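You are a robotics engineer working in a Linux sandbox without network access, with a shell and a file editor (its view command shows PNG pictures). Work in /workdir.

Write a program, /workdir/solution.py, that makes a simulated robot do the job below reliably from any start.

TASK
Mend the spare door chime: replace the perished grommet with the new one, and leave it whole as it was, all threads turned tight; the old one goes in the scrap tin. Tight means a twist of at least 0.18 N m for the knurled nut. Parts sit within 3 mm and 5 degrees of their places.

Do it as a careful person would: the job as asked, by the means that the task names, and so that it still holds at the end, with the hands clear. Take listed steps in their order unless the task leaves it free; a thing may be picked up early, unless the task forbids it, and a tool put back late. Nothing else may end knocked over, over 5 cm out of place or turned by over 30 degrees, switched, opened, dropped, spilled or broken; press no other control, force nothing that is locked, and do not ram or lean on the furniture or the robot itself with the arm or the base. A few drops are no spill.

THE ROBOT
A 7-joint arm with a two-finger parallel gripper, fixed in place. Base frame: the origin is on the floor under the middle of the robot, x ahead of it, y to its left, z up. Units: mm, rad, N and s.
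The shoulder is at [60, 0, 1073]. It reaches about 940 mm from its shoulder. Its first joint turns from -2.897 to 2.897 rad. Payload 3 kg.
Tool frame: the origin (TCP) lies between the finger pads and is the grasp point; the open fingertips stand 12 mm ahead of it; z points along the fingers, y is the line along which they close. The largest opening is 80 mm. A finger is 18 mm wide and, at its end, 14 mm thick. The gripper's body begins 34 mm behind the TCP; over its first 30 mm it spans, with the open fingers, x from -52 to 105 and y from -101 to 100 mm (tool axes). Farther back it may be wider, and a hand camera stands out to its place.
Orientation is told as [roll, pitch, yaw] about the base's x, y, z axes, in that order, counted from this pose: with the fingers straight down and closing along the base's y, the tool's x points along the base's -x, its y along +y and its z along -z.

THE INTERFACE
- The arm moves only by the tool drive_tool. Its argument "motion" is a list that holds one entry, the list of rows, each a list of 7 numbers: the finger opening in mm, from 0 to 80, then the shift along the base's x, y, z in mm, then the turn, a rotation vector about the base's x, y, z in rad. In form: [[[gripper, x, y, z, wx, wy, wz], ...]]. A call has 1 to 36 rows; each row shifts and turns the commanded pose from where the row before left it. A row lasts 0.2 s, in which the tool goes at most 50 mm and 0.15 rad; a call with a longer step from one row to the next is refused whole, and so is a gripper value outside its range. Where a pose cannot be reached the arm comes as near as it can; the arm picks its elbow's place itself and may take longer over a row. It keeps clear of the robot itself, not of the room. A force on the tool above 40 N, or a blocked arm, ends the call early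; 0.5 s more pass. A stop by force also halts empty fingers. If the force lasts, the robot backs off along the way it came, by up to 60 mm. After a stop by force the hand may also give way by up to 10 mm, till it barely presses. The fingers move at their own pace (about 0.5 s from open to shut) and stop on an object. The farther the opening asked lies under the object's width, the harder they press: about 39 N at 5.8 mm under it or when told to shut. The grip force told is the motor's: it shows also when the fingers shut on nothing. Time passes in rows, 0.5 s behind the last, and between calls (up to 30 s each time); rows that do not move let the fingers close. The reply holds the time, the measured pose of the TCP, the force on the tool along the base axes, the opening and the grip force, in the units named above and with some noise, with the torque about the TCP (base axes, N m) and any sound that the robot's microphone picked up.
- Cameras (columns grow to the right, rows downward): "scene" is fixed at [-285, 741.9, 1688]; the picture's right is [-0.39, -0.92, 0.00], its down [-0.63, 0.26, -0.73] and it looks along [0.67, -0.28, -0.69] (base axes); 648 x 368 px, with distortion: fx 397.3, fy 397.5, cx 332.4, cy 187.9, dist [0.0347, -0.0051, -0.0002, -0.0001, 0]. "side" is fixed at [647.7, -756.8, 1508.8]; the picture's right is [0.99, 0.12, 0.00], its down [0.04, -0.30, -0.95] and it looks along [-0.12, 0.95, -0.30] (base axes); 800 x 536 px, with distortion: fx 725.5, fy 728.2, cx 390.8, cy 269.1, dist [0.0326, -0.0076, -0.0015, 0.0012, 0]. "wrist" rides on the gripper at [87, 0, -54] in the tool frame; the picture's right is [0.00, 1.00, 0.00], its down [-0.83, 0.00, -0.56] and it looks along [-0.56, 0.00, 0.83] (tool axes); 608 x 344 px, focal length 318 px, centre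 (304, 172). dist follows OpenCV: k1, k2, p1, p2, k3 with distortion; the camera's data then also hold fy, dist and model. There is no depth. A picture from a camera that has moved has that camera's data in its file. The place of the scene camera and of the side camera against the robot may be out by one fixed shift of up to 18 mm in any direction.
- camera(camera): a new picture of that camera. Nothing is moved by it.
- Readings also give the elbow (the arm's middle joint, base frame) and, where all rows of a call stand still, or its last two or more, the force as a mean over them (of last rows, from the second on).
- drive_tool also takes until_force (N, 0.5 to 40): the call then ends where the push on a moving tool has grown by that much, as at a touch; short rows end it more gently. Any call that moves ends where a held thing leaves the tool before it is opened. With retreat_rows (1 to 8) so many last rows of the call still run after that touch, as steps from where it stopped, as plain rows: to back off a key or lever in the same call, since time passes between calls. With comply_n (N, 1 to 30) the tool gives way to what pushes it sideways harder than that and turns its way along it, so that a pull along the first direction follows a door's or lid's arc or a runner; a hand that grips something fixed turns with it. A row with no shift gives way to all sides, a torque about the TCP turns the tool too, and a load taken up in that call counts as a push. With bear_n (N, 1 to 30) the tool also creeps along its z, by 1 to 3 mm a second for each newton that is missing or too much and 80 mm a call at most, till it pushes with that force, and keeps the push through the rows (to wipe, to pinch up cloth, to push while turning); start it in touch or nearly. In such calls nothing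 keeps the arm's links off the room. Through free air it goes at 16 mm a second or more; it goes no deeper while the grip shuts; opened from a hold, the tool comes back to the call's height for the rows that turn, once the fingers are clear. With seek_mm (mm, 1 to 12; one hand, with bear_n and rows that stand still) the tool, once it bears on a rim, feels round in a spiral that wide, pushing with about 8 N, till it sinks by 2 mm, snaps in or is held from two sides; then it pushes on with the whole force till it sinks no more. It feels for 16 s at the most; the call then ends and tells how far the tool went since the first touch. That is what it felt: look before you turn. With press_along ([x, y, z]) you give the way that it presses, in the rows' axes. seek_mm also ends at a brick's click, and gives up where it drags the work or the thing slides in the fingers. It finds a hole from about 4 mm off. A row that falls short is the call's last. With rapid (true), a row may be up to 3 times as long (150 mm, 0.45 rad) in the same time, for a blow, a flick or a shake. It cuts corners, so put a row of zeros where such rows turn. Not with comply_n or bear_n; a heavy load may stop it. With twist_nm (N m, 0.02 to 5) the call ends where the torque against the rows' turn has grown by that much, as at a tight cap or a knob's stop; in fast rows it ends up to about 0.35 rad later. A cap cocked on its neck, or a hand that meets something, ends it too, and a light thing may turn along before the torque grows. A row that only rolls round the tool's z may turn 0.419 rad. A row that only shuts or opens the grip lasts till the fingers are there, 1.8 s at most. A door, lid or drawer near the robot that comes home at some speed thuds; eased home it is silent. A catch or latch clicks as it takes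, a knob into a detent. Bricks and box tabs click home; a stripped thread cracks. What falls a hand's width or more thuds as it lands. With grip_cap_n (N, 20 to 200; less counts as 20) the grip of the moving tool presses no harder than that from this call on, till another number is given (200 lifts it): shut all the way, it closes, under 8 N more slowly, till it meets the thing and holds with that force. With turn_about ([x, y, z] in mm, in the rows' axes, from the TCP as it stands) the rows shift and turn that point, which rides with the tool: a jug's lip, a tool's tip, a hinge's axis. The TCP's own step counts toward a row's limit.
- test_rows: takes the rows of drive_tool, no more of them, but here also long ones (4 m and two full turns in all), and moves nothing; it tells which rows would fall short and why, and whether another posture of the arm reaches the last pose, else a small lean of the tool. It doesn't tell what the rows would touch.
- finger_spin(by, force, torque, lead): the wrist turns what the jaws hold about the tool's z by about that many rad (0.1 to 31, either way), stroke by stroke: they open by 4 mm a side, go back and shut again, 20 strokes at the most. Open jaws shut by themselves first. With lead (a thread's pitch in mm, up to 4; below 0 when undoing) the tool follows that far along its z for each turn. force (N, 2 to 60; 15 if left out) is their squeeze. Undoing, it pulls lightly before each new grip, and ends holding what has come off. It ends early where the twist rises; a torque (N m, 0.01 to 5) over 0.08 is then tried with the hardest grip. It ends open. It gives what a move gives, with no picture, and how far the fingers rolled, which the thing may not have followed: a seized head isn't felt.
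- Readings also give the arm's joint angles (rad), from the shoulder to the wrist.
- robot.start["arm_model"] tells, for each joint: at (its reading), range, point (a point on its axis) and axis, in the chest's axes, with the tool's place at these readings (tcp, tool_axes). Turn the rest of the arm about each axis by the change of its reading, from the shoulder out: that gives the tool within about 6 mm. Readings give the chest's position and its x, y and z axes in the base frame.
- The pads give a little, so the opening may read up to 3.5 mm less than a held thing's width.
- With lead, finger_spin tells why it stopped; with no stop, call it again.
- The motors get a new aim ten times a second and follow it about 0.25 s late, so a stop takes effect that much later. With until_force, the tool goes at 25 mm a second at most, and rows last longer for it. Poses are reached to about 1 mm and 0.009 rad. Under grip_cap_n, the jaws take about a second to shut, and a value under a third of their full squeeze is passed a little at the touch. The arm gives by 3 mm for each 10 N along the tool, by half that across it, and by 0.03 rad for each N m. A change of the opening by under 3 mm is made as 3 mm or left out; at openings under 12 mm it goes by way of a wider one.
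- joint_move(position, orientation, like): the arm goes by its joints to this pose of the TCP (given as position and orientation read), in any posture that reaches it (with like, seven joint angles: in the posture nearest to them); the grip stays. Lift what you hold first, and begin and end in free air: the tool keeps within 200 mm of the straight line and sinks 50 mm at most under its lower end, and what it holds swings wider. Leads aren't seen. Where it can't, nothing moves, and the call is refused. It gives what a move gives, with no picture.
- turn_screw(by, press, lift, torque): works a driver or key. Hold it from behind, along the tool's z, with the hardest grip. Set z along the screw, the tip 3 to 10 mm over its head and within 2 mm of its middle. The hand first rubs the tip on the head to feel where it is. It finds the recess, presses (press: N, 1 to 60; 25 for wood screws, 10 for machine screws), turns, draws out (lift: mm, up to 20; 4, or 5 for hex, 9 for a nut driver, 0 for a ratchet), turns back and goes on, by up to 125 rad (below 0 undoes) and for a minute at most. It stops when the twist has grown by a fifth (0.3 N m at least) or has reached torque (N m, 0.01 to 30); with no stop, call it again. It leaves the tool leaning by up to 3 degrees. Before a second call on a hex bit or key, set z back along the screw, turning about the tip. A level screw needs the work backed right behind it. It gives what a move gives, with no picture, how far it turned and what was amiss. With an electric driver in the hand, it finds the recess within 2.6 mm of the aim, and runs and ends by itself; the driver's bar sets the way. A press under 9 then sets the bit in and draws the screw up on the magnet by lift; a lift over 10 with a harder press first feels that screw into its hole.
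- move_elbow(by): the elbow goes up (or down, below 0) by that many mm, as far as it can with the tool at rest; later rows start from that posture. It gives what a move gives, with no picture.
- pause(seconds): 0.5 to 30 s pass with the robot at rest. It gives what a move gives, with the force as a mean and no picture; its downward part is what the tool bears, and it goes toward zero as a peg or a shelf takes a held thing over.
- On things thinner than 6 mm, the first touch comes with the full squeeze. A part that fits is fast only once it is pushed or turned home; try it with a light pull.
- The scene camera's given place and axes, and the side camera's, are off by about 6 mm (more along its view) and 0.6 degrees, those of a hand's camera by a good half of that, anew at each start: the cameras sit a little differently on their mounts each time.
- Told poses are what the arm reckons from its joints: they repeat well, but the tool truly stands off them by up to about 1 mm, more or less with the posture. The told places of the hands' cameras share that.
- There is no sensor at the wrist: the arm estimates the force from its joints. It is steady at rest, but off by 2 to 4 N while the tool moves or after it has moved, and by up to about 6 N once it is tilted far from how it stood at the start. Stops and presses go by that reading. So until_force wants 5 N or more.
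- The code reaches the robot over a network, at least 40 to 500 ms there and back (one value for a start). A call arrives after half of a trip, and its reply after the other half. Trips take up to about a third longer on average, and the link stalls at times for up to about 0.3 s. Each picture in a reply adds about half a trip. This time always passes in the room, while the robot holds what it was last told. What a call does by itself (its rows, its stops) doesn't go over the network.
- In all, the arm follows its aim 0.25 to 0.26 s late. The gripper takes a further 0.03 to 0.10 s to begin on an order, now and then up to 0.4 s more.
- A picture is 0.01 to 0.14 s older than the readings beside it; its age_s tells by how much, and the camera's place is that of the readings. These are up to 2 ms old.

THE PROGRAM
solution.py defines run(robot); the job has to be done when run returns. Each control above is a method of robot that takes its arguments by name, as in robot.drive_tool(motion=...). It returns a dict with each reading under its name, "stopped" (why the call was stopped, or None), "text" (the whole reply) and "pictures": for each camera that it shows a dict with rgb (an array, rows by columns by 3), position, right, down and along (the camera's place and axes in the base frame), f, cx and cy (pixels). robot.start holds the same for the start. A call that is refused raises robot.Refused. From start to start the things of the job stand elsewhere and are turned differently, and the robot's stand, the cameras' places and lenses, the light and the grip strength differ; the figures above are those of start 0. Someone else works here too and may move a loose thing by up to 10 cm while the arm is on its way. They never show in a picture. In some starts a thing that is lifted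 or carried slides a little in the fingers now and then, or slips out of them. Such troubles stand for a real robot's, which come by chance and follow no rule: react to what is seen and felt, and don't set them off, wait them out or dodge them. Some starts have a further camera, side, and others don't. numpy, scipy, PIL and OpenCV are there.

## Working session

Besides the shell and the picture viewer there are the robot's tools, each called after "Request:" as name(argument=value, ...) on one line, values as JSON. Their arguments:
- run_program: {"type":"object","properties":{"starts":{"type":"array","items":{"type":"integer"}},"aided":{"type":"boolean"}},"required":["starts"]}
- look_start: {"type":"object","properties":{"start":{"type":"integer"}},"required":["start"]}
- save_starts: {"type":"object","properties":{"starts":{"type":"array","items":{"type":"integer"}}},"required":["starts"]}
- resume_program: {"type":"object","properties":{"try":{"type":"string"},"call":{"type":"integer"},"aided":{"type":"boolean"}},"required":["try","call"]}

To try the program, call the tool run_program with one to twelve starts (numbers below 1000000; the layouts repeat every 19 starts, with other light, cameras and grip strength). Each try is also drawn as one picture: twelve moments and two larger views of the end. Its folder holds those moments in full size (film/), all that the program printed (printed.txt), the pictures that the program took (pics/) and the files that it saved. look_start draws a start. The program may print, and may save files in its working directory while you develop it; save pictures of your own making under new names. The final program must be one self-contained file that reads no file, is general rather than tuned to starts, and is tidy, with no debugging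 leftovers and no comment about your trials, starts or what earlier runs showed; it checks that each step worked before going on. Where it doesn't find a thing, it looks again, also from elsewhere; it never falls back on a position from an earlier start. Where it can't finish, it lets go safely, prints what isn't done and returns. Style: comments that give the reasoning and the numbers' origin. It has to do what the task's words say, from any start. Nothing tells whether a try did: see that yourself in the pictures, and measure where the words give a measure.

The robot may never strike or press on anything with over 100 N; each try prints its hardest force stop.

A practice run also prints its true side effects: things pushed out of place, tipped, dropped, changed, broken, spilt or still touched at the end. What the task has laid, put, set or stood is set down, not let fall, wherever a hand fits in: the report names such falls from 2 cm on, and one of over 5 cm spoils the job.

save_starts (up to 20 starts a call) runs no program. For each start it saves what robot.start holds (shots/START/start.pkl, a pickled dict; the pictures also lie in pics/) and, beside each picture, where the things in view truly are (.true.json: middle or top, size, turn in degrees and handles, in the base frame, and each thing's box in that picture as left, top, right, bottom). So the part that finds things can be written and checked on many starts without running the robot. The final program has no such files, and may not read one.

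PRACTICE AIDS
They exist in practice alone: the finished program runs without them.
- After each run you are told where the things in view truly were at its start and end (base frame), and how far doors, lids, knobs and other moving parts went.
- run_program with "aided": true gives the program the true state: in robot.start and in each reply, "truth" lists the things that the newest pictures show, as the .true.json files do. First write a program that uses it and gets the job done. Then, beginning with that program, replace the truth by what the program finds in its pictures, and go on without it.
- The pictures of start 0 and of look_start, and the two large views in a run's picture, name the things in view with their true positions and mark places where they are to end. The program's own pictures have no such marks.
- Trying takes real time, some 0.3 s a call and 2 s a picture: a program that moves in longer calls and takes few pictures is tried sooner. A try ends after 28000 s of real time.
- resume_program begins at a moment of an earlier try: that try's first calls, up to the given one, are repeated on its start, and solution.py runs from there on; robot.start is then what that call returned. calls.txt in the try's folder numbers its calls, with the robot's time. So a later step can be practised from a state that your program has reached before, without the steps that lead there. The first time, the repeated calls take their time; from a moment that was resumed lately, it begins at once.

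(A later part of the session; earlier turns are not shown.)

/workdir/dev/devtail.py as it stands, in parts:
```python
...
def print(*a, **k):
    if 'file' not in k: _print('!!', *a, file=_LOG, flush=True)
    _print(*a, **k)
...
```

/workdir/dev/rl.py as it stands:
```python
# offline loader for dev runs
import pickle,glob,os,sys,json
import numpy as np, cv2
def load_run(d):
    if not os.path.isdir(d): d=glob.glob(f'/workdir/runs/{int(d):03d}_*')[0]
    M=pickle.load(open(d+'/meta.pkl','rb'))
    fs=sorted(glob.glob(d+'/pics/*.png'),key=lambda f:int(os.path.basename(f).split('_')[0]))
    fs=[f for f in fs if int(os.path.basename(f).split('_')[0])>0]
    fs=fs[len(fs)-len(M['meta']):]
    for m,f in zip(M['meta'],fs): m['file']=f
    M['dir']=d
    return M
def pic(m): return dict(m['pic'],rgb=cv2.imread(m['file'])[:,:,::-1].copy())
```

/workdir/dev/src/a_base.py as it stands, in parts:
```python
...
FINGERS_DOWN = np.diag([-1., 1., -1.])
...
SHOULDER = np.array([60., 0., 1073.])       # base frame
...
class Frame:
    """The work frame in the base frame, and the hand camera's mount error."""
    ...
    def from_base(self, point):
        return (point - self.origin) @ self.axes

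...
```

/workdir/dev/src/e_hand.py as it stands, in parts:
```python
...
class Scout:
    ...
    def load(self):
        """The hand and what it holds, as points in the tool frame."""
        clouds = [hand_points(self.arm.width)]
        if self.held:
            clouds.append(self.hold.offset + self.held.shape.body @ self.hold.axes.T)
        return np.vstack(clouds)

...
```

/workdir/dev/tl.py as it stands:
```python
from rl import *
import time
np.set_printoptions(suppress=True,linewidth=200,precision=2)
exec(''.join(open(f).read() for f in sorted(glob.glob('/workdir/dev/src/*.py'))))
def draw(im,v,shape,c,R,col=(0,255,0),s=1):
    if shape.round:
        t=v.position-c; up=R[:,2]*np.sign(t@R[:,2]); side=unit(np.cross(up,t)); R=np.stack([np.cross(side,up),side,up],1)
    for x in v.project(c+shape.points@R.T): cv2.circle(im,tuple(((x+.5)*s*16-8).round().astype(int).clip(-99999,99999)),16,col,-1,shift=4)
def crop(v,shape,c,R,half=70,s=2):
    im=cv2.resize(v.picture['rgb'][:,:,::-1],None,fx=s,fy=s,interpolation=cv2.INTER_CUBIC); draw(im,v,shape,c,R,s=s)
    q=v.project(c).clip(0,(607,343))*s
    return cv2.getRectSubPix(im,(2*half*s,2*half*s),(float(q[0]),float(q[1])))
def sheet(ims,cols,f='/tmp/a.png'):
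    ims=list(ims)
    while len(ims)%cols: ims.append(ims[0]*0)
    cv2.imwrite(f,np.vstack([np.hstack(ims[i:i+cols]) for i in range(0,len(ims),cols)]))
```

```bash
cd /workdir/dev && sed -n '/find places/,/examine scrap/p' ../runs/024_start14/log.txt | cut -c1-200 | grep -v miss; grep -n -A6 '^# 8[5-9] \|^# 9[0-9] ' ../runs/024_start14/log.txt | grep drive | head -5 | cut -c1-150; python3 - <<'E'
import pickle,numpy as np
np.set_printoptions(suppress=True,precision=2)
M=pickle.load(open('/workdir/runs/024_start14/meta.pkl','rb'))
from tl import *
fr=Frame(M['frame']); print('shoulder',fr.from_base(SHOULDER))
for m in M['meta']:
    if 54<m['n']<72: print(m['n'],m['tcp'],np.degrees(Rotation.from_matrix(m['axes']@FINGERS_DOWN).as_euler('ZXY')))
E
```

```text
== find places for the cover and the bar call 54 cpu 8
  spot scrap tin [(0.68, [-238.0, -14.0, 13.0])]
# 55 test would fall short: row 7, 8, 9 (row 7: the arm is stretched; short by 7.0 mm and 0.035 rad; no clear posture reaches the last pose from here; it does w
# 57 drive_ 14 t 50.7 [-237.3  -68.   144.9] F [2.4, -1.5, 0.0] Tz 0.17 w 79.9  
# 58 drive_ 1 t 51.5 [-237.9  -68.3  144.9] F [1.8, -1.5, -0.4] Tz 0.14 w 79.9  
# 59 camera wrist
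# 60 test would fall short: row 5, 6 (row 5: the arm is stretched; short by 12.0 mm and 0.297 rad; no clear posture reaches the last pose from here; it does wit
# 62 drive_ 12 t 54.7 [-185.3  -23.3  145.2] F [0.9, -2.0, -0.3] Tz 0.03 w 79.9  
# 63 drive_ 1 t 55.5 [-185.3  -23.3  144.9] F [1.0, -2.1, -0.3] Tz 0.06 w 79.9  
# 64 camera wrist
# 65 test would fall short: row 6, 7, 8, 9 (row 6: the arm is stretched; short by 6.0 mm and 0.209 rad; no clear posture reaches the last pose from here; it doe
# 66 test would fall short: row 7, 8, 9 (row 7: the arm is stretched; short by 15.0 mm and 0.384 rad; no clear posture reaches the last pose from here)
# 68 drive_ 24 t 62.5 [-277.   -52.8  143.7] F [0.4, -1.6, 1.0] Tz 0.0 w 79.9  
# 69 drive_ 1 t 63.4 [-277.   -52.6  143.7] F [0.6, -1.5, 1.1] Tz 0.03 w 79.9  
# 70 camera wrist
  examine scrap tin True rating 0.67 [-235.9   -14.46   13.  ] lean 0 0 yaw 32 true-est [-0.1 -1.2  0.9] tilt 0 yaw 32
!! find places for the cover and the bar: the new grommet is nowhere to be seen
  spot new grommet [(0.77, [-33.0, -126.0, 17.0])]
# 191 drive_ 8 t 116.1 [ -33.3 -116.   112.9] F [2.1, 0.2, -1.0] Tz -0.06 w 79.9  
# 192 drive_ 1 t 116.9 [ -32.4 -115.7  112.7] F [2.1, 0.6, -1.4] Tz -0.1 w 79.9  
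# 193 camera wrist
# 195 drive_ 12 t 120.1 [ -43.8 -124.1  112.4] F [2.1, -1.5, 0.6] Tz 0.08 w 79.9  
# 196 drive_ 1 t 120.9 [ -43.9 -124.1  112.4] F [2.0, -1.4, 0.5] Tz 0.08 w 79.9  
# 197 camera wrist
# 199 drive_ 28 t 127.2 [ -22.  -124.7  112.3] F [0.2, -0.9, -0.4] Tz 0.11 w 79.9  
# 200 drive_ 1 t 128.0 [ -22.1 -124.6  112.4] F [0.2, -0.9, -0.5] Tz 0.11 w 79.9  
# 201 camera wrist
  examine new grommet True rating 0.76 [ -32.8  -126.18   17.39] lean 2 0 yaw -62 true-est [-1.   0.2 -0.5] tilt 0 yaw 157
== undo the nut call 201 cpu 16
  go [ -0.   -0.  122.8] 90 0 0
# 203 drive_ 12 t 132.9 [ -0.2  -0.3 122.4] F [1.0, -1.8, 0.7] Tz -0.1 w 79.9  
# 204 drive_ 2 t 134.3 [ -0.   -0.1 122.2] F [1.2, -2.0, 0.3] Tz -0.08 w 35.6 {'grip_cap_n': 200} 
# 205 drive_ 1 t 135.0 [ -0.   -0.1 122.2] F [1.1, -2.0, 0.3] Tz -0.09 w 35.6  
# 206 camera wrist
  still knurled nut True rating 0.63 [ 0.46 -0.35 82.5 ] true-est [-0.3  0.3  1.4] tilt 0 yaw 0
# 207 drive_ 1 t 136.0 [  1.3  -0.9 103. ] F [1.1, -2.1, 0.1] Tz 0.01 w 35.6  
# 208 drive_ 4 t 137.3 [ 0.4 -0.6 87.4] F [2.0, -2.3, 0.4] Tz 0.12 w 35.6 {'until_force': 6.0} 
# 209 drive_ 1 t 138.1 [ 0.4 -0.6 87.7] F [2.0, -2.2, 0.4] Tz 0.11 w 35.6  
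# 210 camera wrist
  still knurled nut True rating 0.59 [ 0.13 -0.49 82.5 ] true-est [-0.   0.4  0.4] tilt 0 yaw 0
# 211 drive_ 1 t 139.0 [ 0.4 -0.5 88.7] F [2.4, -2.4, 0.4] Tz 0.09 w 35.6  
# 212 finger  t 190.1 [-0.1  0.3 90.8] F [0.8, -1.3, 0.6] Tz 0.0 w 39.3 {'by': -12.6, 'lead': np.float64(-1.0), 'force': 45} fingers rolled: -12.601 | strokes: 5
# 213 drive_ 2 t 191.0 [-0.1  0.3 90.8] F [0.8, -1.3, 0.6] Tz 0.0 w 35.4 {'grip_cap_n': 200} 
# 214 drive_ 27 t 197.1 [-0.   0.1 91.1] F [0.9, -0.5, -0.1] Tz -0.01 w 35.4  
# 215 finger  t 248.6 [ 0.1  0.2 92.5] F [1.6, -1.5, 0.0] Tz 0.09 w 39.6 {'by': -12.6, 'lead': np.float64(-1.0), 'force': 25} fingers rolled: -12.601 | strokes: 5
# 216 drive_ 2 t 249.6 [ 0.1  0.2 92.5] F [1.5, -1.5, 0.0] Tz 0.11 w 35.6 {'grip_cap_n': 200} 
# 217 drive_ 27 t 255.6 [-0.2 -0.6 93.5] F [2.0, -0.6, 0.3] Tz 0.12 w 35.6  
# 218 finger  t 305.1 [  0.7   1.1 100.5] F [1.3, -1.0, -0.4] Tz 0.07 w 25.5 {'by': -12.6, 'lead': np.float64(-1.0), 'force': 25} fingers rolled: -12.601 | strokes: 5 | stopped: it has come off its th
# 219 drive_ 2 t 306.2 [  0.7   1.1 100.5] F [1.4, -1.0, 0.2] Tz 0.06 w 35.6 {'grip_cap_n': 200} 
# 220 drive_ 27 t 312.2 [-0.5  0.  95.3] F [1.2, -1.5, -0.4] Tz -0.03 w 35.6  
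# 221 drive_ 2 t 313.4 [ 0.1  0.  95.1] F [3.4, -3.4, -0.8] Tz -0.07 w 25.3 {'grip_cap_n': 200} 
# 222 drive_ 7 t 315.4 [ -0.9  -0.8 106.9] F [1.2, -2.2, -1.3] Tz -0.09 w 25.3 {'until_force': 10.0} 
  go [-168.   -107.5    32.63] 90 0 0
# 224 drive_ 1 t 316.3 [ -0.7  -0.8 109.8] F [1.0, -1.7, -1.0] Tz -0.07 w 25.3  
# 225 drive_ 14 t 319.6 [-168.8 -107.3   39. ] F [2.0, -3.0, 0.2] Tz 0.02 w 25.3  
# 226 drive_ 1 t 320.4 [-168.8 -107.5   32.4] F [1.4, -1.9, 0.8] Tz 0.02 w 25.3  
# 227 drive_ 1 t 321.2 [-168.7 -107.6   32.5] F [1.5, -1.9, 0.8] Tz 0.0 w 25.3  
# 228 camera wrist
  hold knurled nut  still 0.54 [0.5 0.  6.3] -1.3 moved 0.56 [ 0.5 -0.   6. ] 0.2 TRUE [0.  0.8 5.6] tilt 0 yaw 6 (hand yaw 90 tilt -0 w 25.3)
# 229 drive_ 14 t 324.6 [-168.3 -107.8   13.8] F [1.2, -3.1, 0.5] Tz 0.02 w 25.3 {'until_force': 6.0} stopped in row 13: the force on the tool changed by as much as was asked; the commanded pose now l
# 230 drive_ 2 t 325.8 [-168.3 -107.8   13.8] F [1.5, -3.1, 0.2] Tz 0.02 w 35.3 {'grip_cap_n': 200} 
# 231 drive_ 4 t 327.1 [-168.8 -108.1   48.6] F [0.7, -1.9, -1.0] Tz 0.07 w 35.3  
# 232 drive_ 1 t 327.9 [-168.8 -108.1   48.4] F [0.7, -1.9, -0.8] Tz 0.07 w 35.3  
# 233 camera wrist
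  still knurled nut True rating 0.66 [-168.36 -107.75    7.5 ] true-est [-0.5 -0.6  1.4] tilt 0 yaw 6
== lift the cover off call 233 cpu 17
# 235 drive_ 4 t 329.5 [-32.9 -94.8 100.7] F [2.0, -1.2, 0.4] Tz -0.09 w 35.3  
# 236 drive_ 1 t 330.3 [-33.1 -94.6 100.6] F [2.2, -1.4, 0.4] Tz -0.12 w 35.3  
# 237 camera wrist
  still new grommet True rating 0.79 [ -32.7  -125.89   17.  ] true-est [-1.1 -0.  -0.1] tilt 0 yaw 157
# 239 drive_ 4 t 332.6 [-167.3  -75.1   92. ] F [-0.2, -2.4, 1.8] Tz -0.2 w 35.3  
# 240 drive_ 1 t 334.2 [-168.3  -75.5   90.9] F [0.0, -2.4, 1.4] Tz -0.17 w 35.3  
# 241 camera wrist
  still knurled nut True rating 0.65 [-168.49 -107.89    7.5 ] true-est [-0.3 -0.4  1.4] tilt 0 yaw 6
  go [  0.   -0.  110.5] 180 0 0
# 243 drive_ 15 t 338.1 [ -0.5  -0.1 110.4] F [1.2, -2.1, -1.0] Tz -0.01 w 35.3  
# 244 drive_ 2 t 339.2 [ -0.4  -0.2 110.4] F [1.1, -2.2, -1.1] Tz -0.02 w 50.3 {'grip_cap_n': 200} 
# 245 drive_ 1 t 340.0 [ -0.4  -0.2 110.4] F [1.1, -2.3, -1.0] Tz -0.02 w 50.3  
# 246 camera wrist
  still cover True rating 0.7 [-0.08  0.07 45.  ] true-est [ 0.2 -0.1 -0.1] tilt 0 yaw 0
# 247 drive_ 1 t 341.0 [-0.4 -0.5 90.9] F [1.1, -1.6, -0.2] Tz 0.0 w 50.3  
# 248 drive_ 4 t 342.4 [-0.9 -0.2 74.9] F [1.0, -2.3, -1.8] Tz 0.06 w 50.3 {'until_force': 6.0} 
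# 249 drive_ 1 t 343.1 [-0.8 -0.1 74.9] F [1.1, -2.3, -1.7] Tz 0.06 w 50.3  
# 250 camera wrist
  still cover True rating 0.56 [ 0.04 -0.11 45.  ] true-est [ 0.1  0.1 -0.1] tilt 0 yaw 0
# 251 drive_ 2 t 344.6 [-0.8 -0.1 75. ] F [1.1, -4.0, -0.7] Tz -0.06 w 39.9 {'grip_cap_n': 200} 
# 252 drive_ 7 t 346.5 [ 0.1 -0.1 95.9] F [1.4, -1.5, -2.4] Tz -0.09 w 39.9  
  go [202.   -35.17  78.03] 90 0 0
# 253 drive_ 3 t 347.7 [ -0.6   0.2 154.5] F [3.1, -1.7, -1.6] Tz 0.04 w 39.9  
# 254 drive_ 18 t 352.0 [202.  -35.7 105.2] F [1.3, -1.9, -2.9] Tz 0.02 w 39.9  
# 255 drive_ 2 t 353.0 [201.8 -35.3  78. ] F [1.2, -3.1, -2.5] Tz 0.03 w 39.9  
# 256 drive_ 1 t 353.7 [201.7 -35.4  78. ] F [1.1, -3.1, -2.8] Tz 0.02 w 39.9  
# 257 camera wrist
  hold cover  still 0.56 [ 0.8 -0.  30.4] -0.1 moved 0.56 [ 0.8  0.  30.4] -0.1 TRUE [ 0.5 -0.  30.1] tilt 0 yaw -90 (hand yaw 90 tilt -0 w 39.9)
# 258 drive_ 14 t 357.0 [201.9 -35.3  60.2] F [0.8, -2.1, -2.2] Tz 0.04 w 39.9 {'until_force': 6.0} stopped in row 11: the force on the tool changed by as much as was asked; the commanded pose now lie
# 259 drive_ 2 t 358.2 [201.9 -35.2  60.2] F [0.8, -2.1, -1.3] Tz 0.02 w 49.8 {'grip_cap_n': 200} 
# 260 drive_ 4 t 359.6 [201.9 -35.3  94.7] F [2.1, -1.7, -1.2] Tz -0.14 w 49.8  
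# 261 drive_ 1 t 360.3 [201.8 -35.3  94.6] F [2.0, -1.8, -1.2] Tz -0.13 w 49.8  
# 262 camera wrist
  still cover True rating 0.7 [202.23 -35.37  30.  ] true-est [-0.6 -0.7 -0.1] tilt 0 yaw -90
== find the perished grommet call 262 cpu 18
# 264 drive_ 7 t 362.6 [-39.7 -26.2 169.9] F [1.9, -2.5, -0.4] Tz 0.05 w 49.8  
# 265 drive_ 1 t 363.4 [-40.3 -26.4 169.9] F [1.4, -2.4, -0.2] Tz 0.08 w 49.8  
# 266 camera wrist
# 268 drive_ 3 t 364.7 [ 39.4 -26.8 170.4] F [2.8, -1.3, -1.0] Tz 0.09 w 49.8  
# 269 drive_ 1 t 365.5 [ 39.7 -26.8 170.4] F [2.8, -1.5, -0.6] Tz 0.05 w 49.8  
# 270 camera wrist
== pull the first keeper cap off call 270 cpu 19
  go [-46.  -42.   86.8] 90 0 0
# 272 drive_ 3 t 367.6 [-46.7 -42.6  87. ] F [1.4, -3.5, -1.0] Tz 0.1 w 49.8  
# 273 drive_ 2 t 368.7 [-46.7 -42.5  86.5] F [1.4, -3.4, -0.7] Tz 0.13 w 26.9 {'grip_cap_n': 200} 
# 274 drive_ 1 t 369.5 [-46.7 -42.4  86.6] F [1.4, -3.3, -0.7] Tz 0.15 w 26.9  
# 275 camera wrist
  still keeper cap True rating 0.72 [-45.33 -42.05  45.5 ] true-est [-0.5  0.3  0.4] tilt 0 yaw 0
# 276 drive_ 1 t 370.5 [-45.5 -41.7  67.7] F [0.8, -1.7, -1.1] Tz -0.08 w 26.9  
# 277 drive_ 4 t 371.8 [-45.1 -42.4  51.8] F [1.7, -2.3, -1.9] Tz 0.07 w 26.9 {'until_force': 6.0} 
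# 278 drive_ 1 t 372.6 [-45.1 -42.4  52.1] F [1.8, -2.2, -1.9] Tz 0.07 w 26.9  
# 279 camera wrist
  still keeper cap True rating 0.65 [-45.7  -41.96  45.5 ] true-est [-0.1  0.2  0.4] tilt 0 yaw 0
# 280 drive_ 2 t 373.9 [-45.6 -42.3  52.2] F [1.1, -0.9, -1.8] Tz 0.04 w 16.2 {'grip_cap_n': 200} 
# 281 drive_ 7 t 375.9 [-46.  -42.3  72.1] F [1.5, -0.7, -1.3] Tz -0.02 w 16.2  heard: pop
  go [-168.   -156.33   30.98] 90 0 0
# 283 drive_ 1 t 376.8 [-46.  -42.3  73.1] F [1.3, -1.1, -1.3] Tz 0.01 w 16.2  
# 284 drive_ 10 t 379.3 [-168.3 -156.6   36.6] F [2.2, -1.2, -0.3] Tz 0.02 w 16.2  
# 285 drive_ 1 t 380.1 [-168.5 -156.5   30.9] F [1.8, -1.2, 0.3] Tz 0.09 w 16.2  
# 286 drive_ 1 t 380.8 [-168.4 -156.5   30.7] F [1.8, -1.2, 0.5] Tz 0.09 w 16.2  
# 287 camera wrist
  hold keeper cap  still 0.55 [-0.4  0.   6.7] 1.2 moved 0.55 [-0.4  0.   6.7] 1.2 TRUE [-0.2  0.4  5.8] tilt 0 yaw 0 (hand yaw 90 tilt 0 w 16.2)
# 288 drive_ 14 t 384.1 [-168.4 -156.8   12.6] F [1.0, -0.2, -0.4] Tz 0.14 w 16.2 {'until_force': 6.0} stopped in row 13: the force on the tool changed by as much as was asked; the commanded pose now 
# 289 drive_ 2 t 385.3 [-168.4 -156.8   12.5] F [1.0, -0.1, -0.4] Tz 0.14 w 26.2 {'grip_cap_n': 200} 
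# 290 drive_ 4 t 386.6 [-168.6 -156.3   47.2] F [1.2, -1.8, -1.0] Tz -0.05 w 26.2  
# 291 drive_ 1 t 387.4 [-168.5 -156.5   47. ] F [1.3, -1.7, -0.8] Tz -0.06 w 26.2  
# 292 camera wrist
  still keeper cap True rating 0.73 [-167.87 -157.39    6.25] true-est [-0.2  0.3  0.7] tilt 0 yaw 0
== pull the second keeper cap off call 292 cpu 20
  go [ 46.  -42.   86.8] 90 0 0
# 294 drive_ 7 t 390.2 [ 46.4 -42.3  86.5] F [1.6, -0.6, 0.2] Tz 0.01 w 26.2  
# 295 drive_ 2 t 391.2 [ 45.4 -42.6  86.4] F [1.9, -0.6, 0.0] Tz 0.02 w 26.2 {'grip_cap_n': 200} 
# 296 drive_ 1 t 391.9 [ 45.5 -42.5  86.4] F [1.9, -0.6, 0.0] Tz 0.02 w 26.2  
# 297 camera wrist
  still keeper cap True rating 0.69 [ 46.68 -42.49  45.5 ] true-est [-0.6  0.7  0.4] tilt 0 yaw 0
# 298 drive_ 1 t 392.9 [ 45.8 -43.3  66.9] F [3.0, -1.4, -0.2] Tz -0.08 w 26.2  
# 299 drive_ 4 t 394.2 [ 45.8 -42.9  51.8] F [3.0, -1.7, -0.1] Tz 0.0 w 26.2 {'until_force': 6.0} 
# 300 drive_ 1 t 395.0 [ 45.8 -42.9  51.8] F [3.0, -1.6, -0.1] Tz -0.01 w 26.2  
# 301 camera wrist
  still keeper cap True rating 0.58 [ 46.03 -41.75  45.5 ] true-est [ 0.1 -0.   0.4] tilt 0 yaw 0
# 302 drive_ 2 t 396.3 [ 46.  -42.9  51.9] F [3.2, -2.3, -0.1] Tz 0.01 w 16.2 {'grip_cap_n': 200} 
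# 303 drive_ 7 t 398.3 [ 46.3 -43.1  72.1] F [3.2, -1.8, -0.7] Tz -0.05 w 16.2  heard: pop
  go [ 168.   -165.14   30.68] 90 0 0
# 305 drive_ 1 t 399.1 [ 46.4 -42.7  72.9] F [3.1, -1.7, -0.7] Tz -0.03 w 16.2  
# 306 drive_ 10 t 401.7 [ 168.3 -165.5   68.8] F [3.1, -0.5, 0.9] Tz 0.03 w 16.2  
# 307 drive_ 2 t 402.6 [ 167.1 -165.9   30.2] F [1.6, -1.1, 1.5] Tz 0.08 w 16.2  
# 308 drive_ 1 t 403.4 [ 167.3 -165.9   30.6] F [1.6, -1.1, 1.5] Tz 0.07 w 16.2  
# 309 camera wrist
  hold keeper cap  still 0.56 [-1.2 -0.   6.3] 1.8 moved 0.56 [-1.2 -0.   6.3] 1.8 TRUE [-1.2  0.9  5.7] tilt 0 yaw -1 (hand yaw 90 tilt 0 w 16.2)
# 310 drive_ 14 t 406.6 [ 167.7 -165.4   12.5] F [1.2, -2.7, 2.6] Tz 0.06 w 16.2 {'until_force': 6.0} stopped in row 12: the force on the tool changed by as much as was asked; the commanded pose now l
# 311 drive_ 2 t 407.8 [ 167.8 -165.5   12.4] F [1.4, -2.6, 1.7] Tz 0.05 w 26.2 {'grip_cap_n': 200} 
# 312 drive_ 4 t 409.1 [ 167.5 -165.6   47.3] F [0.8, -3.2, -1.0] Tz -0.01 w 26.2  
# 313 drive_ 1 t 409.9 [ 167.7 -165.5   47.5] F [0.9, -2.9, -0.9] Tz -0.03 w 26.2  
# 314 camera wrist
  still keeper cap True rating 0.74 [ 168.08 -164.44    6.25] true-est [-0.3 -0.3  0.7] tilt 0 yaw -1
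== lift the tone bar off call 314 cpu 21
# 316 drive_ 6 t 411.9 [-33.5 -94.4 101.3] F [1.9, -1.4, 0.7] Tz -0.23 w 26.2  
# 317 drive_ 1 t 412.6 [-32.9 -94.5 101.1] F [2.0, -1.7, 0.9] Tz -0.19 w 26.2  
# 318 camera wrist
  still new grommet True rating 0.79 [ -32.75 -125.94   17.  ] true-est [-1.   0.  -0.1] tilt 0 yaw 157
# 320 drive_ 4 t 414.3 [-169.3  -77.1   91.3] F [2.8, -1.0, -0.3] Tz -0.08 w 26.2  
# 321 drive_ 1 t 415.0 [-169.2  -77.    91.4] F [2.5, -1.2, -0.5] Tz -0.03 w 26.2  
# 322 camera wrist
  still knurled nut True rating 0.64 [-168.46 -108.1     7.5 ] true-est [-0.4 -0.2  1.4] tilt 0 yaw 6
# 324 drive_ 2 t 416.4 [-168.1 -126.1   90.2] F [3.1, -1.7, -0.9] Tz -0.11 w 26.2  
# 325 drive_ 1 t 417.2 [-168.3 -126.1   90.7] F [3.0, -1.5, -1.1] Tz -0.09 w 26.2  
# 326 camera wrist
  still keeper cap True rating 0.79 [-167.89 -156.48    6.25] true-est [-0.2 -0.6  0.7] tilt 0 yaw 0
# 328 drive_ 9 t 419.8 [ 167.3 -132.6   89.9] F [2.0, -0.9, -0.2] Tz -0.04 w 26.2  
# 329 drive_ 1 t 420.5 [ 167.5 -132.6   89.8] F [2.0, -1.0, 0.1] Tz -0.05 w 26.2  
# 330 camera wrist
  still keeper cap True rating 0.78 [ 168.09 -164.02    6.25] true-est [-0.3 -0.7  0.7] tilt 0 yaw -1
  go [ -32.75 -125.94   59.9 ] 150 0 0
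# 332 drive_ 12 t 424.1 [ -33.3 -126.3   59.8] F [1.8, -1.7, 1.4] Tz -0.02 w 26.2  
# 333 drive_ 2 t 425.3 [ -33.4 -126.4   59.7] F [1.9, -1.6, 1.4] Tz -0.03 w 36.3 {'grip_cap_n': 200} 
# 334 drive_ 1 t 426.1 [ -33.4 -126.4   59.7] F [1.9, -1.7, 1.5] Tz -0.04 w 36.3  
# 335 camera wrist
  still new grommet True rating 0.76 [ -32.98 -125.98   17.  ] true-est [-0.8  0.  -0.1] tilt 0 yaw 157
# 336 drive_ 1 t 427.0 [ -33.3 -126.4   40.1] F [2.4, -0.7, -0.3] Tz 0.01 w 36.3  
# 337 drive_ 4 t 428.4 [ -33.7 -126.1   24.8] F [1.5, -1.9, 0.1] Tz 0.12 w 36.3 {'until_force': 6.0} 
# 338 drive_ 1 t 429.1 [ -33.7 -126.1   25. ] F [1.5, -2.0, 0.0] Tz 0.12 w 36.3  
# 339 camera wrist
  still new grommet True rating 0.66 [ -33.24 -125.79   17.  ] true-est [-0.5 -0.1 -0.1] tilt 0 yaw 157
# 340 drive_ 4 t 431.1 [ -33.6 -126.1   25. ] F [1.6, -1.9, 0.0] Tz 0.13 w 23.7 {'grip_cap_n': 20} 
# 341 drive_ 7 t 433.0 [ -33.8 -126.7   44.8] F [2.9, -2.8, -0.1] Tz 0.09 w 23.7  
  go [-216.   -171.82   31.03] 90 0 0
< truncated lines 193-393 >
...2.4, 2.8] Tz 0.07 w 0.0  
# 522 drive_ 1 t 634.8 [-45.7 -41.3  66.7] F [-0.1, -2.7, 4.7] Tz 0.08 w 0.0  
# 523 drive_ 1 t 635.6 [-45.8 -41.2  66.6] F [-0.2, -3.2, 6.3] Tz 0.07 w 0.0  
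# 524 drive_ 1 t 636.3 [-45.8 -41.2  66.6] F [-0.5, -3.6, 7.9] Tz 0.07 w 0.0  
# 525 drive_ 1 t 637.1 [-45.8 -41.2  66.5] F [-0.9, -4.3, 9.6] Tz 0.08 w 0.0  
# 526 drive_ 1 t 637.9 [-45.8 -41.2  66.5] F [-1.0, -4.7, 11.3] Tz 0.08 w 0.0  
# 527 drive_ 1 t 638.6 [-45.8 -41.2  66.4] F [-1.3, -5.2, 12.7] Tz 0.07 w 0.0  
# 528 drive_ 1 t 639.4 [-45.6 -41.9  65.5] F [-2.2, -7.2, 13.5] Tz 0.04 w 0.0  heard: snap
# 530 drive_ 1 t 640.2 [-45.6 -41.6  75.4] F [0.6, -3.4, 0.0] Tz 0.07 w 0.0  
# 531 drive_ 2 t 641.1 [-45.5 -27.4 134.9] F [3.5, -2.8, -0.8] Tz 0.05 w 0.0  
# 532 drive_ 1 t 641.9 [-45.6 -27.6 135.4] F [3.5, -2.6, -0.6] Tz 0.09 w 0.0  
# 533 camera wrist
# 535 drive_ 12 t 645.0 [-60.2 -38.6 135.9] F [3.0, -3.1, -0.3] Tz -0.01 w 0.0  
# 536 drive_ 1 t 645.8 [-60.2 -38.6 135.8] F [3.1, -3.1, -0.4] Tz 0.0 w 0.0  
# 537 camera wrist
# 539 drive_ 28 t 652.1 [-32.2 -39.1 135.3] F [2.6, -2.3, -0.5] Tz 0.01 w 0.0  
# 540 drive_ 1 t 652.9 [-32.1 -39.1 135.1] F [2.6, -2.2, -0.5] Tz -0.01 w 0.0  
# 541 camera wrist
  examine keeper cap True rating 0.77 [-45.61 -42.14  45.58] lean 0 0 yaw -90 true-est [-0.2  0.3  0.4] tilt 0 yaw 0
== press the second keeper cap on call 541 cpu 33
  go [ 168.09 -164.02   47.8 ] 90 0 0
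# 543 drive_ 12 t 657.5 [ 167.8 -164.    56.3] F [2.3, -0.6, -0.7] Tz -0.02 w 0.0  
# 544 drive_ 1 t 658.2 [ 167.8 -164.    47.4] F [2.0, -1.4, 1.0] Tz 0.14 w 0.0  
# 545 drive_ 2 t 659.4 [ 167.8 -164.1   47.4] F [2.1, -1.4, 1.0] Tz 0.14 w 26.0 {'grip_cap_n': 200} 
# 546 drive_ 1 t 660.1 [ 167.8 -164.    47.5] F [2.0, -1.4, 1.0] Tz 0.14 w 26.0  
# 547 camera wrist
  still keeper cap True rating 0.75 [ 168.17 -164.5     6.25] true-est [-0.4 -0.2  0.7] tilt 0 yaw -1
# 548 drive_ 1 t 661.1 [ 167.9 -163.9   27.7] F [1.6, -1.1, 0.1] Tz -0.04 w 26.0  
# 549 drive_ 4 t 662.5 [ 167.8 -164.    12.6] F [0.7, -2.3, -0.4] Tz -0.07 w 26.0 {'until_force': 6.0} 
# 550 drive_ 1 t 663.2 [ 167.9 -164.    12.7] F [0.7, -2.4, -0.4] Tz -0.07 w 26.0  
# 551 camera wrist
  still keeper cap True rating 0.69 [ 167.98 -164.62    6.25] true-est [-0.2 -0.1  0.7] tilt 0 yaw -1
# 552 drive_ 2 t 664.5 [ 167.9 -164.    12.7] F [0.7, -2.4, -0.3] Tz -0.07 w 16.2 {'grip_cap_n': 200} 
# 553 drive_ 7 t 666.5 [ 168.1 -164.    32.8] F [2.5, -4.0, -0.8] Tz -0.11 w 16.2  
  go [ 46.   -41.42  76.98] 90 0 0
# 554 drive_ 2 t 667.5 [ 168.2 -164.5   68.3] F [2.2, -2.8, -0.6] Tz -0.18 w 16.2  
# 555 drive_ 10 t 670.0 [ 46.5 -41.2  77.2] F [2.4, -2.6, -0.1] Tz -0.12 w 16.2  
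# 556 drive_ 1 t 670.8 [ 46.2 -41.5  76.9] F [2.3, -2.2, -0.1] Tz -0.11 w 16.2  
# 557 camera wrist
  hold keeper cap  still 0.47 [0.6 0.  6.3] 0.8 moved 0.47 [0.6 0.  5.9] 3.2 TRUE [0.3 0.1 6. ] tilt 0 yaw -1 (hand yaw 90 tilt 0 w 16.2)
# 558 drive_ 3 t 672.2 [ 46.3 -41.4  72.9] F [2.2, -1.5, 0.4] Tz -0.03 w 16.2 {'until_force': 6.0} 
# 559 drive_ 2 t 673.1 [ 46.3 -41.4  70.6] F [1.4, -1.6, 1.0] Tz -0.03 w 16.2 {'until_force': 6.0} 
# 560 drive_ 2 t 674.1 [ 45.8 -41.5  67.9] F [0.6, -1.3, 0.9] Tz -0.02 w 16.2 {'until_force': 6.0} 
# 561 drive_ 2 t 675.1 [ 45.9 -41.3  65.1] F [0.8, -1.7, 0.8] Tz -0.02 w 16.2 {'until_force': 6.0} 
# 562 drive_ 10 t 677.6 [ 46.2 -41.3  53.3] F [1.1, -2.2, 1.3] Tz -0.03 w 16.2 {'until_force': 6.0} stopped in row 10: the force on the tool changed by as much as was asked; the commanded pose now lie
# 563 drive_ 2 t 678.6 [ 46.1 -41.3  53.3] F [1.3, -2.0, 0.9] Tz -0.03 w 26.2 {'grip_cap_n': 200} 
  go [ 46.  -42.   77.3] 90 0 0
# 564 drive_ 1 t 679.3 [ 45.7 -41.1  75.3] F [2.1, -2.2, -0.7] Tz 0.04 w 26.2  
# 565 drive_ 1 t 680.1 [ 45.6 -41.7  76.5] F [2.2, -1.7, -0.7] Tz 0.01 w 26.2  
# 566 drive_ 2 t 681.3 [ 45.7 -42.   77. ] F [2.1, -1.7, -0.2] Tz 0.03 w 0.0 {'grip_cap_n': 200} 
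# 567 drive_ 2 t 682.2 [ 45.9 -42.3  72.9] F [1.7, -1.0, 0.0] Tz 0.11 w 0.0  
# 568 drive_ 6 t 683.9 [ 45.9 -42.3  66.8] F [1.3, -0.7, 1.1] Tz 0.06 w 0.0 {'until_force': 6.0} stopped in row 6: the force on the tool changed by as much as was asked; the commanded pose now lies on
# 569 drive_ 1 t 684.7 [ 45.9 -42.3  66.8] F [1.2, -0.7, 2.5] Tz 0.06 w 0.0  
# 570 drive_ 1 t 685.4 [ 45.8 -42.2  66.7] F [1.0, -1.1, 4.7] Tz 0.06 w 0.0  
# 571 drive_ 1 t 686.2 [ 45.8 -42.2  66.7] F [0.7, -1.6, 6.2] Tz 0.07 w 0.0  
# 572 drive_ 1 t 687.0 [ 45.8 -42.2  66.6] F [0.2, -2.2, 7.8] Tz 0.07 w 0.0  
# 573 drive_ 1 t 687.7 [ 45.8 -42.2  66.6] F [-0.3, -2.8, 9.5] Tz 0.06 w 0.0  
# 574 drive_ 1 t 688.5 [ 45.8 -42.2  66.5] F [-0.6, -3.3, 11.2] Tz 0.06 w 0.0  
# 575 drive_ 1 t 689.2 [ 45.8 -42.1  66.5] F [-1.0, -3.9, 12.8] Tz 0.06 w 0.0  
# 576 drive_ 1 t 690.0 [ 45.8 -42.1  66.5] F [-1.4, -4.4, 14.6] Tz 0.07 w 0.0  
# 577 drive_ 1 t 690.8 [ 45.8 -42.1  66.4] F [-1.7, -4.9, 16.0] Tz 0.06 w 0.0  
# 578 drive_ 1 t 691.5 [ 45.9 -42.3  65.7] F [-2.7, -7.0, 17.0] Tz 0.06 w 0.0  heard: snap
# 580 drive_ 1 t 692.4 [ 45.5 -41.7  75.6] F [1.8, -1.3, 0.1] Tz 0.01 w 0.0  
# 581 drive_ 2 t 693.3 [ 46.  -27.3 135.7] F [1.3, -2.2, -0.2] Tz 0.03 w 0.0  
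# 582 drive_ 1 t 694.1 [ 46.2 -27.6 135.7] F [1.1, -2.6, -0.2] Tz 0.07 w 0.0  
# 583 camera wrist
# 585 drive_ 12 t 697.2 [ 32.3 -39.4 135.4] F [1.3, -2.7, -0.4] Tz -0.02 w 0.0  
# 586 drive_ 1 t 698.0 [ 32.3 -39.4 135.4] F [1.2, -2.4, -0.3] Tz 0.0 w 0.0  
# 587 camera wrist
# 589 drive_ 28 t 704.3 [ 60.5 -38.9 135.1] F [3.0, -1.7, -0.8] Tz -0.03 w 0.0  
# 590 drive_ 1 t 705.1 [ 60.3 -39.  135.1] F [2.9, -1.7, -0.7] Tz -0.04 w 0.0  
# 591 camera wrist
  examine keeper cap True rating 0.78 [ 46.22 -42.04  45.45] lean 2 0 yaw -70 true-est [-0.1  0.3  0.5] tilt 0 yaw 0
== put the cover back call 591 cpu 35
  go [202.23 -35.37  95.5 ] 90 0 0
# 594 drive_ 12 t 709.4 [202.2 -34.7  95.3] F [2.8, -0.5, -1.2] Tz -0.05 w 0.0  
# 595 drive_ 2 t 710.6 [202.2 -34.7  95.1] F [2.7, -0.5, -1.2] Tz -0.07 w 49.6 {'grip_cap_n': 200} 
# 596 drive_ 1 t 711.3 [202.1 -34.8  95.1] F [2.8, -0.6, -1.2] Tz -0.07 w 49.6  
# 597 camera wrist
  still cover True rating 0.7 [202.15 -35.28  30.  ] true-est [-0.5 -0.8 -0.1] tilt 0 yaw -90
# 598 drive_ 1 t 712.4 [202.2 -35.5  75.9] F [1.8, -1.7, -0.7] Tz -0.06 w 49.6  
# 599 drive_ 4 t 713.7 [202.3 -35.1  60.2] F [1.9, -2.5, -0.2] Tz 0.08 w 49.6 {'until_force': 6.0} 
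# 600 drive_ 1 t 714.5 [202.2 -35.2  60.3] F [1.9, -2.5, -0.2] Tz 0.08 w 49.6  
# 601 camera wrist
  still cover True rating 0.55 [202.08 -35.72  30.  ] true-est [-0.4 -0.3 -0.1] tilt 0 yaw -90
# 602 drive_ 2 t 715.9 [202.2 -35.2  60.3] F [2.2, -2.3, -0.4] Tz 0.07 w 39.9 {'grip_cap_n': 200} 
# 603 drive_ 7 t 717.9 [201.9 -34.9  80.2] F [1.5, -3.4, -2.9] Tz 0.05 w 39.9  
  go [ -0.53   0.   119.33] 180 0 0
# 604 drive_ 2 t 718.9 [201.8 -34.6 114.8] F [2.3, -3.2, -3.9] Tz -0.02 w 39.9  
# 605 drive_ 18 t 723.0 [ -0.    0.2 154.7] F [2.1, -2.7, -2.0] Tz -0.11 w 39.8  
# 606 drive_ 2 t 724.0 [ -0.7   0.2 119.1] F [1.6, -2.9, -2.1] Tz 0.06 w 39.8  
# 607 drive_ 1 t 724.8 [ -0.6   0.2 118.6] F [1.5, -3.0, -2.2] Tz 0.05 w 39.8  
# 608 camera wrist
  hold cover SLID still 0.40 [ 0.5 -0.  31.9] 2.1 moved 0.60 [ 0.3 -0.  37.2] -0.3 TRUE [ 0.6  0.3 36.7] tilt 0 yaw -1 (hand yaw 180 tilt 0 w 39.8)
# 609 drive_ 2 t 726.2 [ -0.2   0.2 125.9] F [1.8, -2.5, -2.4] Tz -0.12 w 39.8  
# 610 drive_ 3 t 727.3 [ -0.2   0.2 122. ] F [2.0, -2.8, -2.4] Tz -0.08 w 39.8 {'until_force': 6.0} 
# 611 drive_ 2 t 728.3 [ -0.4   0.4 119.5] F [1.9, -2.7, -1.9] Tz 0.01 w 39.8 {'until_force': 6.0} 
# 612 drive_ 2 t 729.2 [ -0.1  -0.1 117.2] F [2.0, -2.5, -0.8] Tz 0.04 w 39.8 {'until_force': 6.0} 
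# 613 drive_ 2 t 730.2 [ -0.1  -0.1 115.1] F [2.0, -2.1, -0.4] Tz 0.04 w 39.8 {'until_force': 6.0} 
# 614 drive_ 20 t 734.9 [ 0.5  0.  81.6] F [2.3, -1.8, 0.7] Tz -0.11 w 39.8 {'until_force': 6.0} stopped in row 20: the force on the tool changed by as much as was asked; the commanded pose now lies o
# 615 drive_ 2 t 736.0 [ 0.5  0.  81.6] F [1.8, -2.1, 0.8] Tz -0.09 w 49.8 {'grip_cap_n': 200} 
# 616 test would fall short: row 3, 4, 5, 6 (row 3: the arm is stretched; short by 28.0 mm and 0.279 rad; no clear posture reaches the last pose from here)
# 617 test would fall short: row 4, 5, 6 (row 4: the arm is stretched; short by 15.0 mm and 0.14 rad; no clear posture reaches the last pose from here; it does w
# 618 test would fall short: row 4, 5, 6 (row 4: the arm is stretched; short by 15.0 mm and 0.122 rad; no clear posture reaches the last pose from here; it does 
# 620 drive_ 1 t 737.1 [ 0.6 -0.1 96.4] F [0.7, -2.6, 0.3] Tz -0.09 w 49.8  
# 621 drive_ 16 t 740.9 [  5.  -38.7 240.1] F [0.2, -2.9, -1.1] Tz -0.1 w 49.8  
# 622 drive_ 1 t 741.6 [  5.  -38.6 239.9] F [0.2, -2.8, -1.0] Tz -0.11 w 49.8  
# 623 camera wrist
  examine cover True rating 0.86 [ 0.74  0.51 43.91] lean 0 0 yaw 0 true-est [-0.6 -0.6  1. ] tilt 0 yaw 0
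== screw the nut on tight call 623 cpu 37
  go [-168.46 -108.1    47.8 ] 90 0 0
# 625 drive_ 10 t 746.4 [-168.4 -108.2   47.6] F [-0.3, -1.7, 1.5] Tz 0.01 w 49.8  
# 626 drive_ 2 t 747.5 [-168.  -108.    47.7] F [-0.3, -1.7, 1.5] Tz -0.01 w 35.8 {'grip_cap_n': 200} 
# 627 drive_ 1 t 748.3 [-168.1 -108.    47.7] F [-0.3, -1.8, 1.4] Tz -0.01 w 35.8  
# 628 camera wrist
  still knurled nut True rating 0.65 [-168.34 -107.95    7.5 ] true-est [-0.5 -0.4  1.4] tilt 0 yaw 6
# 629 drive_ 1 t 749.2 [-168.3 -107.3   28.2] F [2.1, -2.1, 0.8] Tz 0.03 w 35.8  
# 630 drive_ 4 t 750.6 [-168.3 -107.3   12.8] F [1.9, -2.3, 0.2] Tz -0.01 w 35.8 {'until_force': 6.0} 
# 631 drive_ 1 t 751.4 [-168.3 -107.3   12.8] F [1.9, -2.2, 0.2] Tz -0.01 w 35.8  
# 632 camera wrist
  still knurled nut True rating 0.53 [-168.47 -108.24    7.5 ] true-est [-0.4 -0.1  1.4] tilt 0 yaw 6
# 633 drive_ 2 t 752.7 [-168.3 -107.3   12.8] F [1.9, -2.3, 0.2] Tz -0.01 w 25.3 {'grip_cap_n': 200} 
# 634 drive_ 7 t 754.7 [-168.2 -107.4   32.8] F [0.4, -3.0, -1.1] Tz -0.04 w 25.3  
  go [  0.     0.92 111.83] 90 0 0
# 635 drive_ 1 t 755.5 [-168.  -107.5   37. ] F [0.3, -3.2, -1.7] Tz -0.13 w 25.3  
# 636 drive_ 13 t 758.6 [  0.1   1.2 110.9] F [1.4, -1.4, -1.4] Tz -0.04 w 25.3  
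# 637 drive_ 1 t 759.5 [  0.3   1.2 111.6] F [1.1, -1.0, -1.3] Tz -0.03 w 25.3  
# 638 camera wrist
  hold knurled nut  still 0.63 [0.9 0.  5.1] 0.1 moved 0.63 [ 0.9 -0.   5.1] 0.1 TRUE [-0.2  0.2  4.7] tilt 0 yaw 6 (hand yaw 90 tilt 0 w 25.3)
# 639 drive_ 3 t 760.8 [  0.3   1.6 107.7] F [1.4, -1.1, -1.3] Tz 0.01 w 25.3 {'until_force': 6.0} 
# 640 drive_ 2 t 761.8 [ -0.    1.2 105. ] F [1.1, -1.1, -1.7] Tz 0.02 w 25.3 {'until_force': 6.0} 
# 641 drive_ 2 t 762.8 [  0.3   0.5 102.3] F [0.7, -0.7, -1.8] Tz 0.07 w 25.3 {'until_force': 6.0} 
# 642 drive_ 2 t 763.7 [ -0.    0.5 100.8] F [1.4, -0.8, -2.0] Tz 0.14 w 25.3 {'until_force': 6.0} 
# 643 drive_ 8 t 765.4 [-0.1  0.4 94. ] F [1.2, -2.1, -0.8] Tz 0.06 w 25.3 {'until_force': 6.0} stopped in row 5: the force on the tool changed by as much as was asked; the commanded pose now lies on 
# 644 drive_ 2 t 766.6 [-0.   0.4 93.9] F [1.3, -2.0, -0.9] Tz 0.06 w 35.3 {'grip_cap_n': 200} 
# 645 drive_ 2 t 767.5 [-0.   0.4 94. ] F [1.4, -2.0, -0.8] Tz 0.06 w 35.3 {'grip_cap_n': 200} 
# 646 drive_ 1 t 768.3 [-0.1  0.4 94. ] F [1.3, -1.9, -0.8] Tz 0.06 w 35.3  
# 647 finger  t 817.5 [ 0.2 -0.6 92.9] F [0.9, -3.4, 0.0] Tz -0.02 w 39.3 {'by': 12.6, 'lead': np.float64(1.0), 'force': 15} fingers rolled: 12.601 | strokes: 6
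# 648 drive_ 2 t 818.4 [ 0.3 -0.6 92.9] F [0.9, -3.3, 0.0] Tz -0.02 w 35.4 {'grip_cap_n': 200} 
# 649 drive_ 1 t 819.2 [-0.4  0.  93.3] F [1.1, -3.7, 0.6] Tz -0.01 w 35.4  
# 650 finger  t 868.5 [ 0.1 -0.7 91.5] F [2.3, -1.7, -1.8] Tz 0.02 w 40.5 {'by': 12.6, 'lead': np.float64(1.0), 'force': 15} fingers rolled: 12.601 | strokes: 6
# 651 drive_ 2 t 869.5 [ 0.1 -0.7 91.5] F [2.4, -1.6, -1.7] Tz 0.02 w 35.4 {'grip_cap_n': 200} 
# 652 drive_ 1 t 870.3 [-0.4  0.5 90.5] F [2.8, -1.6, -1.4] Tz 0.01 w 35.4  
# 653 finger  t 925.9 [ 0.1  0.  88.1] F [0.9, -1.1, 1.2] Tz 0.01 w 40.3 {'by': 12.6, 'lead': np.float64(1.0), 'force': 15} fingers rolled: 12.584 | strokes: 6
# 654 drive_ 2 t 927.2 [ 0.1  0.  88.1] F [0.9, -1.0, 1.2] Tz 0.01 w 35.3 {'grip_cap_n': 200} 
# 655 drive_ 2 t 928.2 [-0.2  0.1 89.1] F [0.9, -1.9, -0.1] Tz -0.1 w 35.3  
# 656 drive_ 1 t 929.0 [ 0.2  0.2 88.9] F [1.2, -0.5, -0.4] Tz -0.09 w 35.3  
# 657 drive_ 2 t 930.1 [ 0.1  0.2 89. ] F [0.6, -0.5, -0.4] Tz -0.1 w 25.3 {'grip_cap_n': 200} 
# 658 drive_ 12 t 934.7 [-0.   0.2 88.9] F [2.4, -1.0, 0.6] Tz 0.15 w 24.9 {'twist_nm': 0.27} 
# 659 drive_ 7 t 936.7 [ 0.1  0.2 88.8] F [3.4, -2.9, 1.5] Tz 0.39 w 25.3  
# 660 drive_ 2 t 937.8 [-0.   0.1 88.9] F [2.5, -2.6, 1.1] Tz 0.1 w 35.3 {'grip_cap_n': 200} 
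  twist False 0.0
# 661 drive_ 10 t 940.4 [ 0.1  0.3 89.1] F [2.1, -0.7, 0.4] Tz -0.15 w 35.3  
# 662 drive_ 1 t 941.2 [ 0.5  0.4 89.1] F [1.6, -0.2, -0.7] Tz -0.13 w 35.3  
# 663 drive_ 2 t 942.3 [ 0.2  0.  89.1] F [1.6, -0.6, 0.0] Tz -0.1 w 25.3 {'grip_cap_n': 200} 
# 664 drive_ 12 t 944.0 [ 0.1  0.2 89.1] F [2.1, -0.7, 0.3] Tz -0.22 w 25.3 {'twist_nm': 0.27} stopped in row 4: the torque grew by the amount asked; the commanded pose is now the measured one
# 665 drive_ 7 t 946.0 [ 0.1  0.1 88.9] F [1.3, -2.4, 0.8] Tz 0.11 w 24.9  
# 666 drive_ 2 t 947.2 [ 0.1  0.1 88.9] F [1.2, -2.0, 0.7] Tz -0.03 w 35.8 {'grip_cap_n': 200} 
  twist True 0.0
# 667 drive_ 8 t 949.3 [ 0.1  0.2 89. ] F [2.4, -1.4, -1.1] Tz 0.03 w 35.8  
# 668 drive_ 1 t 950.1 [ 0.1  0.2 89. ] F [2.7, -0.8, -1.2] Tz -0.05 w 35.8  
# 669 drive_ 2 t 951.2 [ 0.1  0.2 89.1] F [2.8, -0.6, -1.2] Tz -0.18 w 25.3 {'grip_cap_n': 200} 
# 670 drive_ 12 t 953.4 [ 0.1  0.4 89.1] F [2.6, -1.3, -1.3] Tz -0.08 w 25.1 {'twist_nm': 0.27} stopped in row 5: the torque grew by the amount asked; the commanded pose is now the measured one
# 671 drive_ 7 t 955.4 [ 0.2  0.3 88.9] F [1.7, -0.6, -0.9] Tz 0.22 w 24.9  
# 672 drive_ 2 t 956.6 [ 0.3  0.4 88.9] F [1.8, -0.8, -0.9] Tz -0.06 w 35.8 {'grip_cap_n': 200} 
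  twist True 0.0
# 674 drive_ 1 t 957.4 [  0.2   0.3 111.3] F [2.6, -2.6, 0.7] Tz -0.04 w 35.8  
# 675 drive_ 3 t 958.6 [ -0.3  11.5 178.4] F [2.4, -1.5, -1.2] Tz -0.1 w 35.8  
# 676 drive_ 1 t 959.4 [ -0.1  11.5 177.9] F [2.2, -1.4, -1.3] Tz -0.09 w 35.8  
# 677 camera wrist
# 679 drive_ 12 t 962.5 [-11.5   1.8 178.6] F [1.8, -1.9, 0.4] Tz 0.02 w 35.8  
# 680 drive_ 1 t 963.3 [-11.6   1.9 178.8] F [2.1, -1.9, 0.6] Tz 0.02 w 35.8  
# 681 camera wrist
# 683 drive_ 28 t 969.6 [ 10.4   2.1 177.7] F [1.9, -2.3, 0.3] Tz 0.02 w 35.8  
# 684 drive_ 1 t 970.4 [ 10.7   2.2 177.8] F [2.0, -2.3, 0.2] Tz 0.01 w 35.8  
# 685 camera wrist
  examine knurled nut True rating 0.65 [-0.29 -0.2  82.7 ] lean 3 0 yaw -51 true-est [0.4 0.1 1.2] tilt 0 yaw 6
# 686 drive_ 5 t 973.1 [ 10.6   2.1 200.2] F [1.8, -1.0, -0.3] Tz -0.06 w 35.8 {'until_force': 15.0} 
!! The chime is mended.
shoulder [ 142.55 -730.44  172.93]
59 [-237.86  -68.32  144.93] [ 90.2   -0.11 -17.19]
64 [-185.27  -23.33  144.93] [169.96   0.11 -17.02]
70 [-277.04  -52.64  143.73] [ 42.44   0.   -17.07]
```

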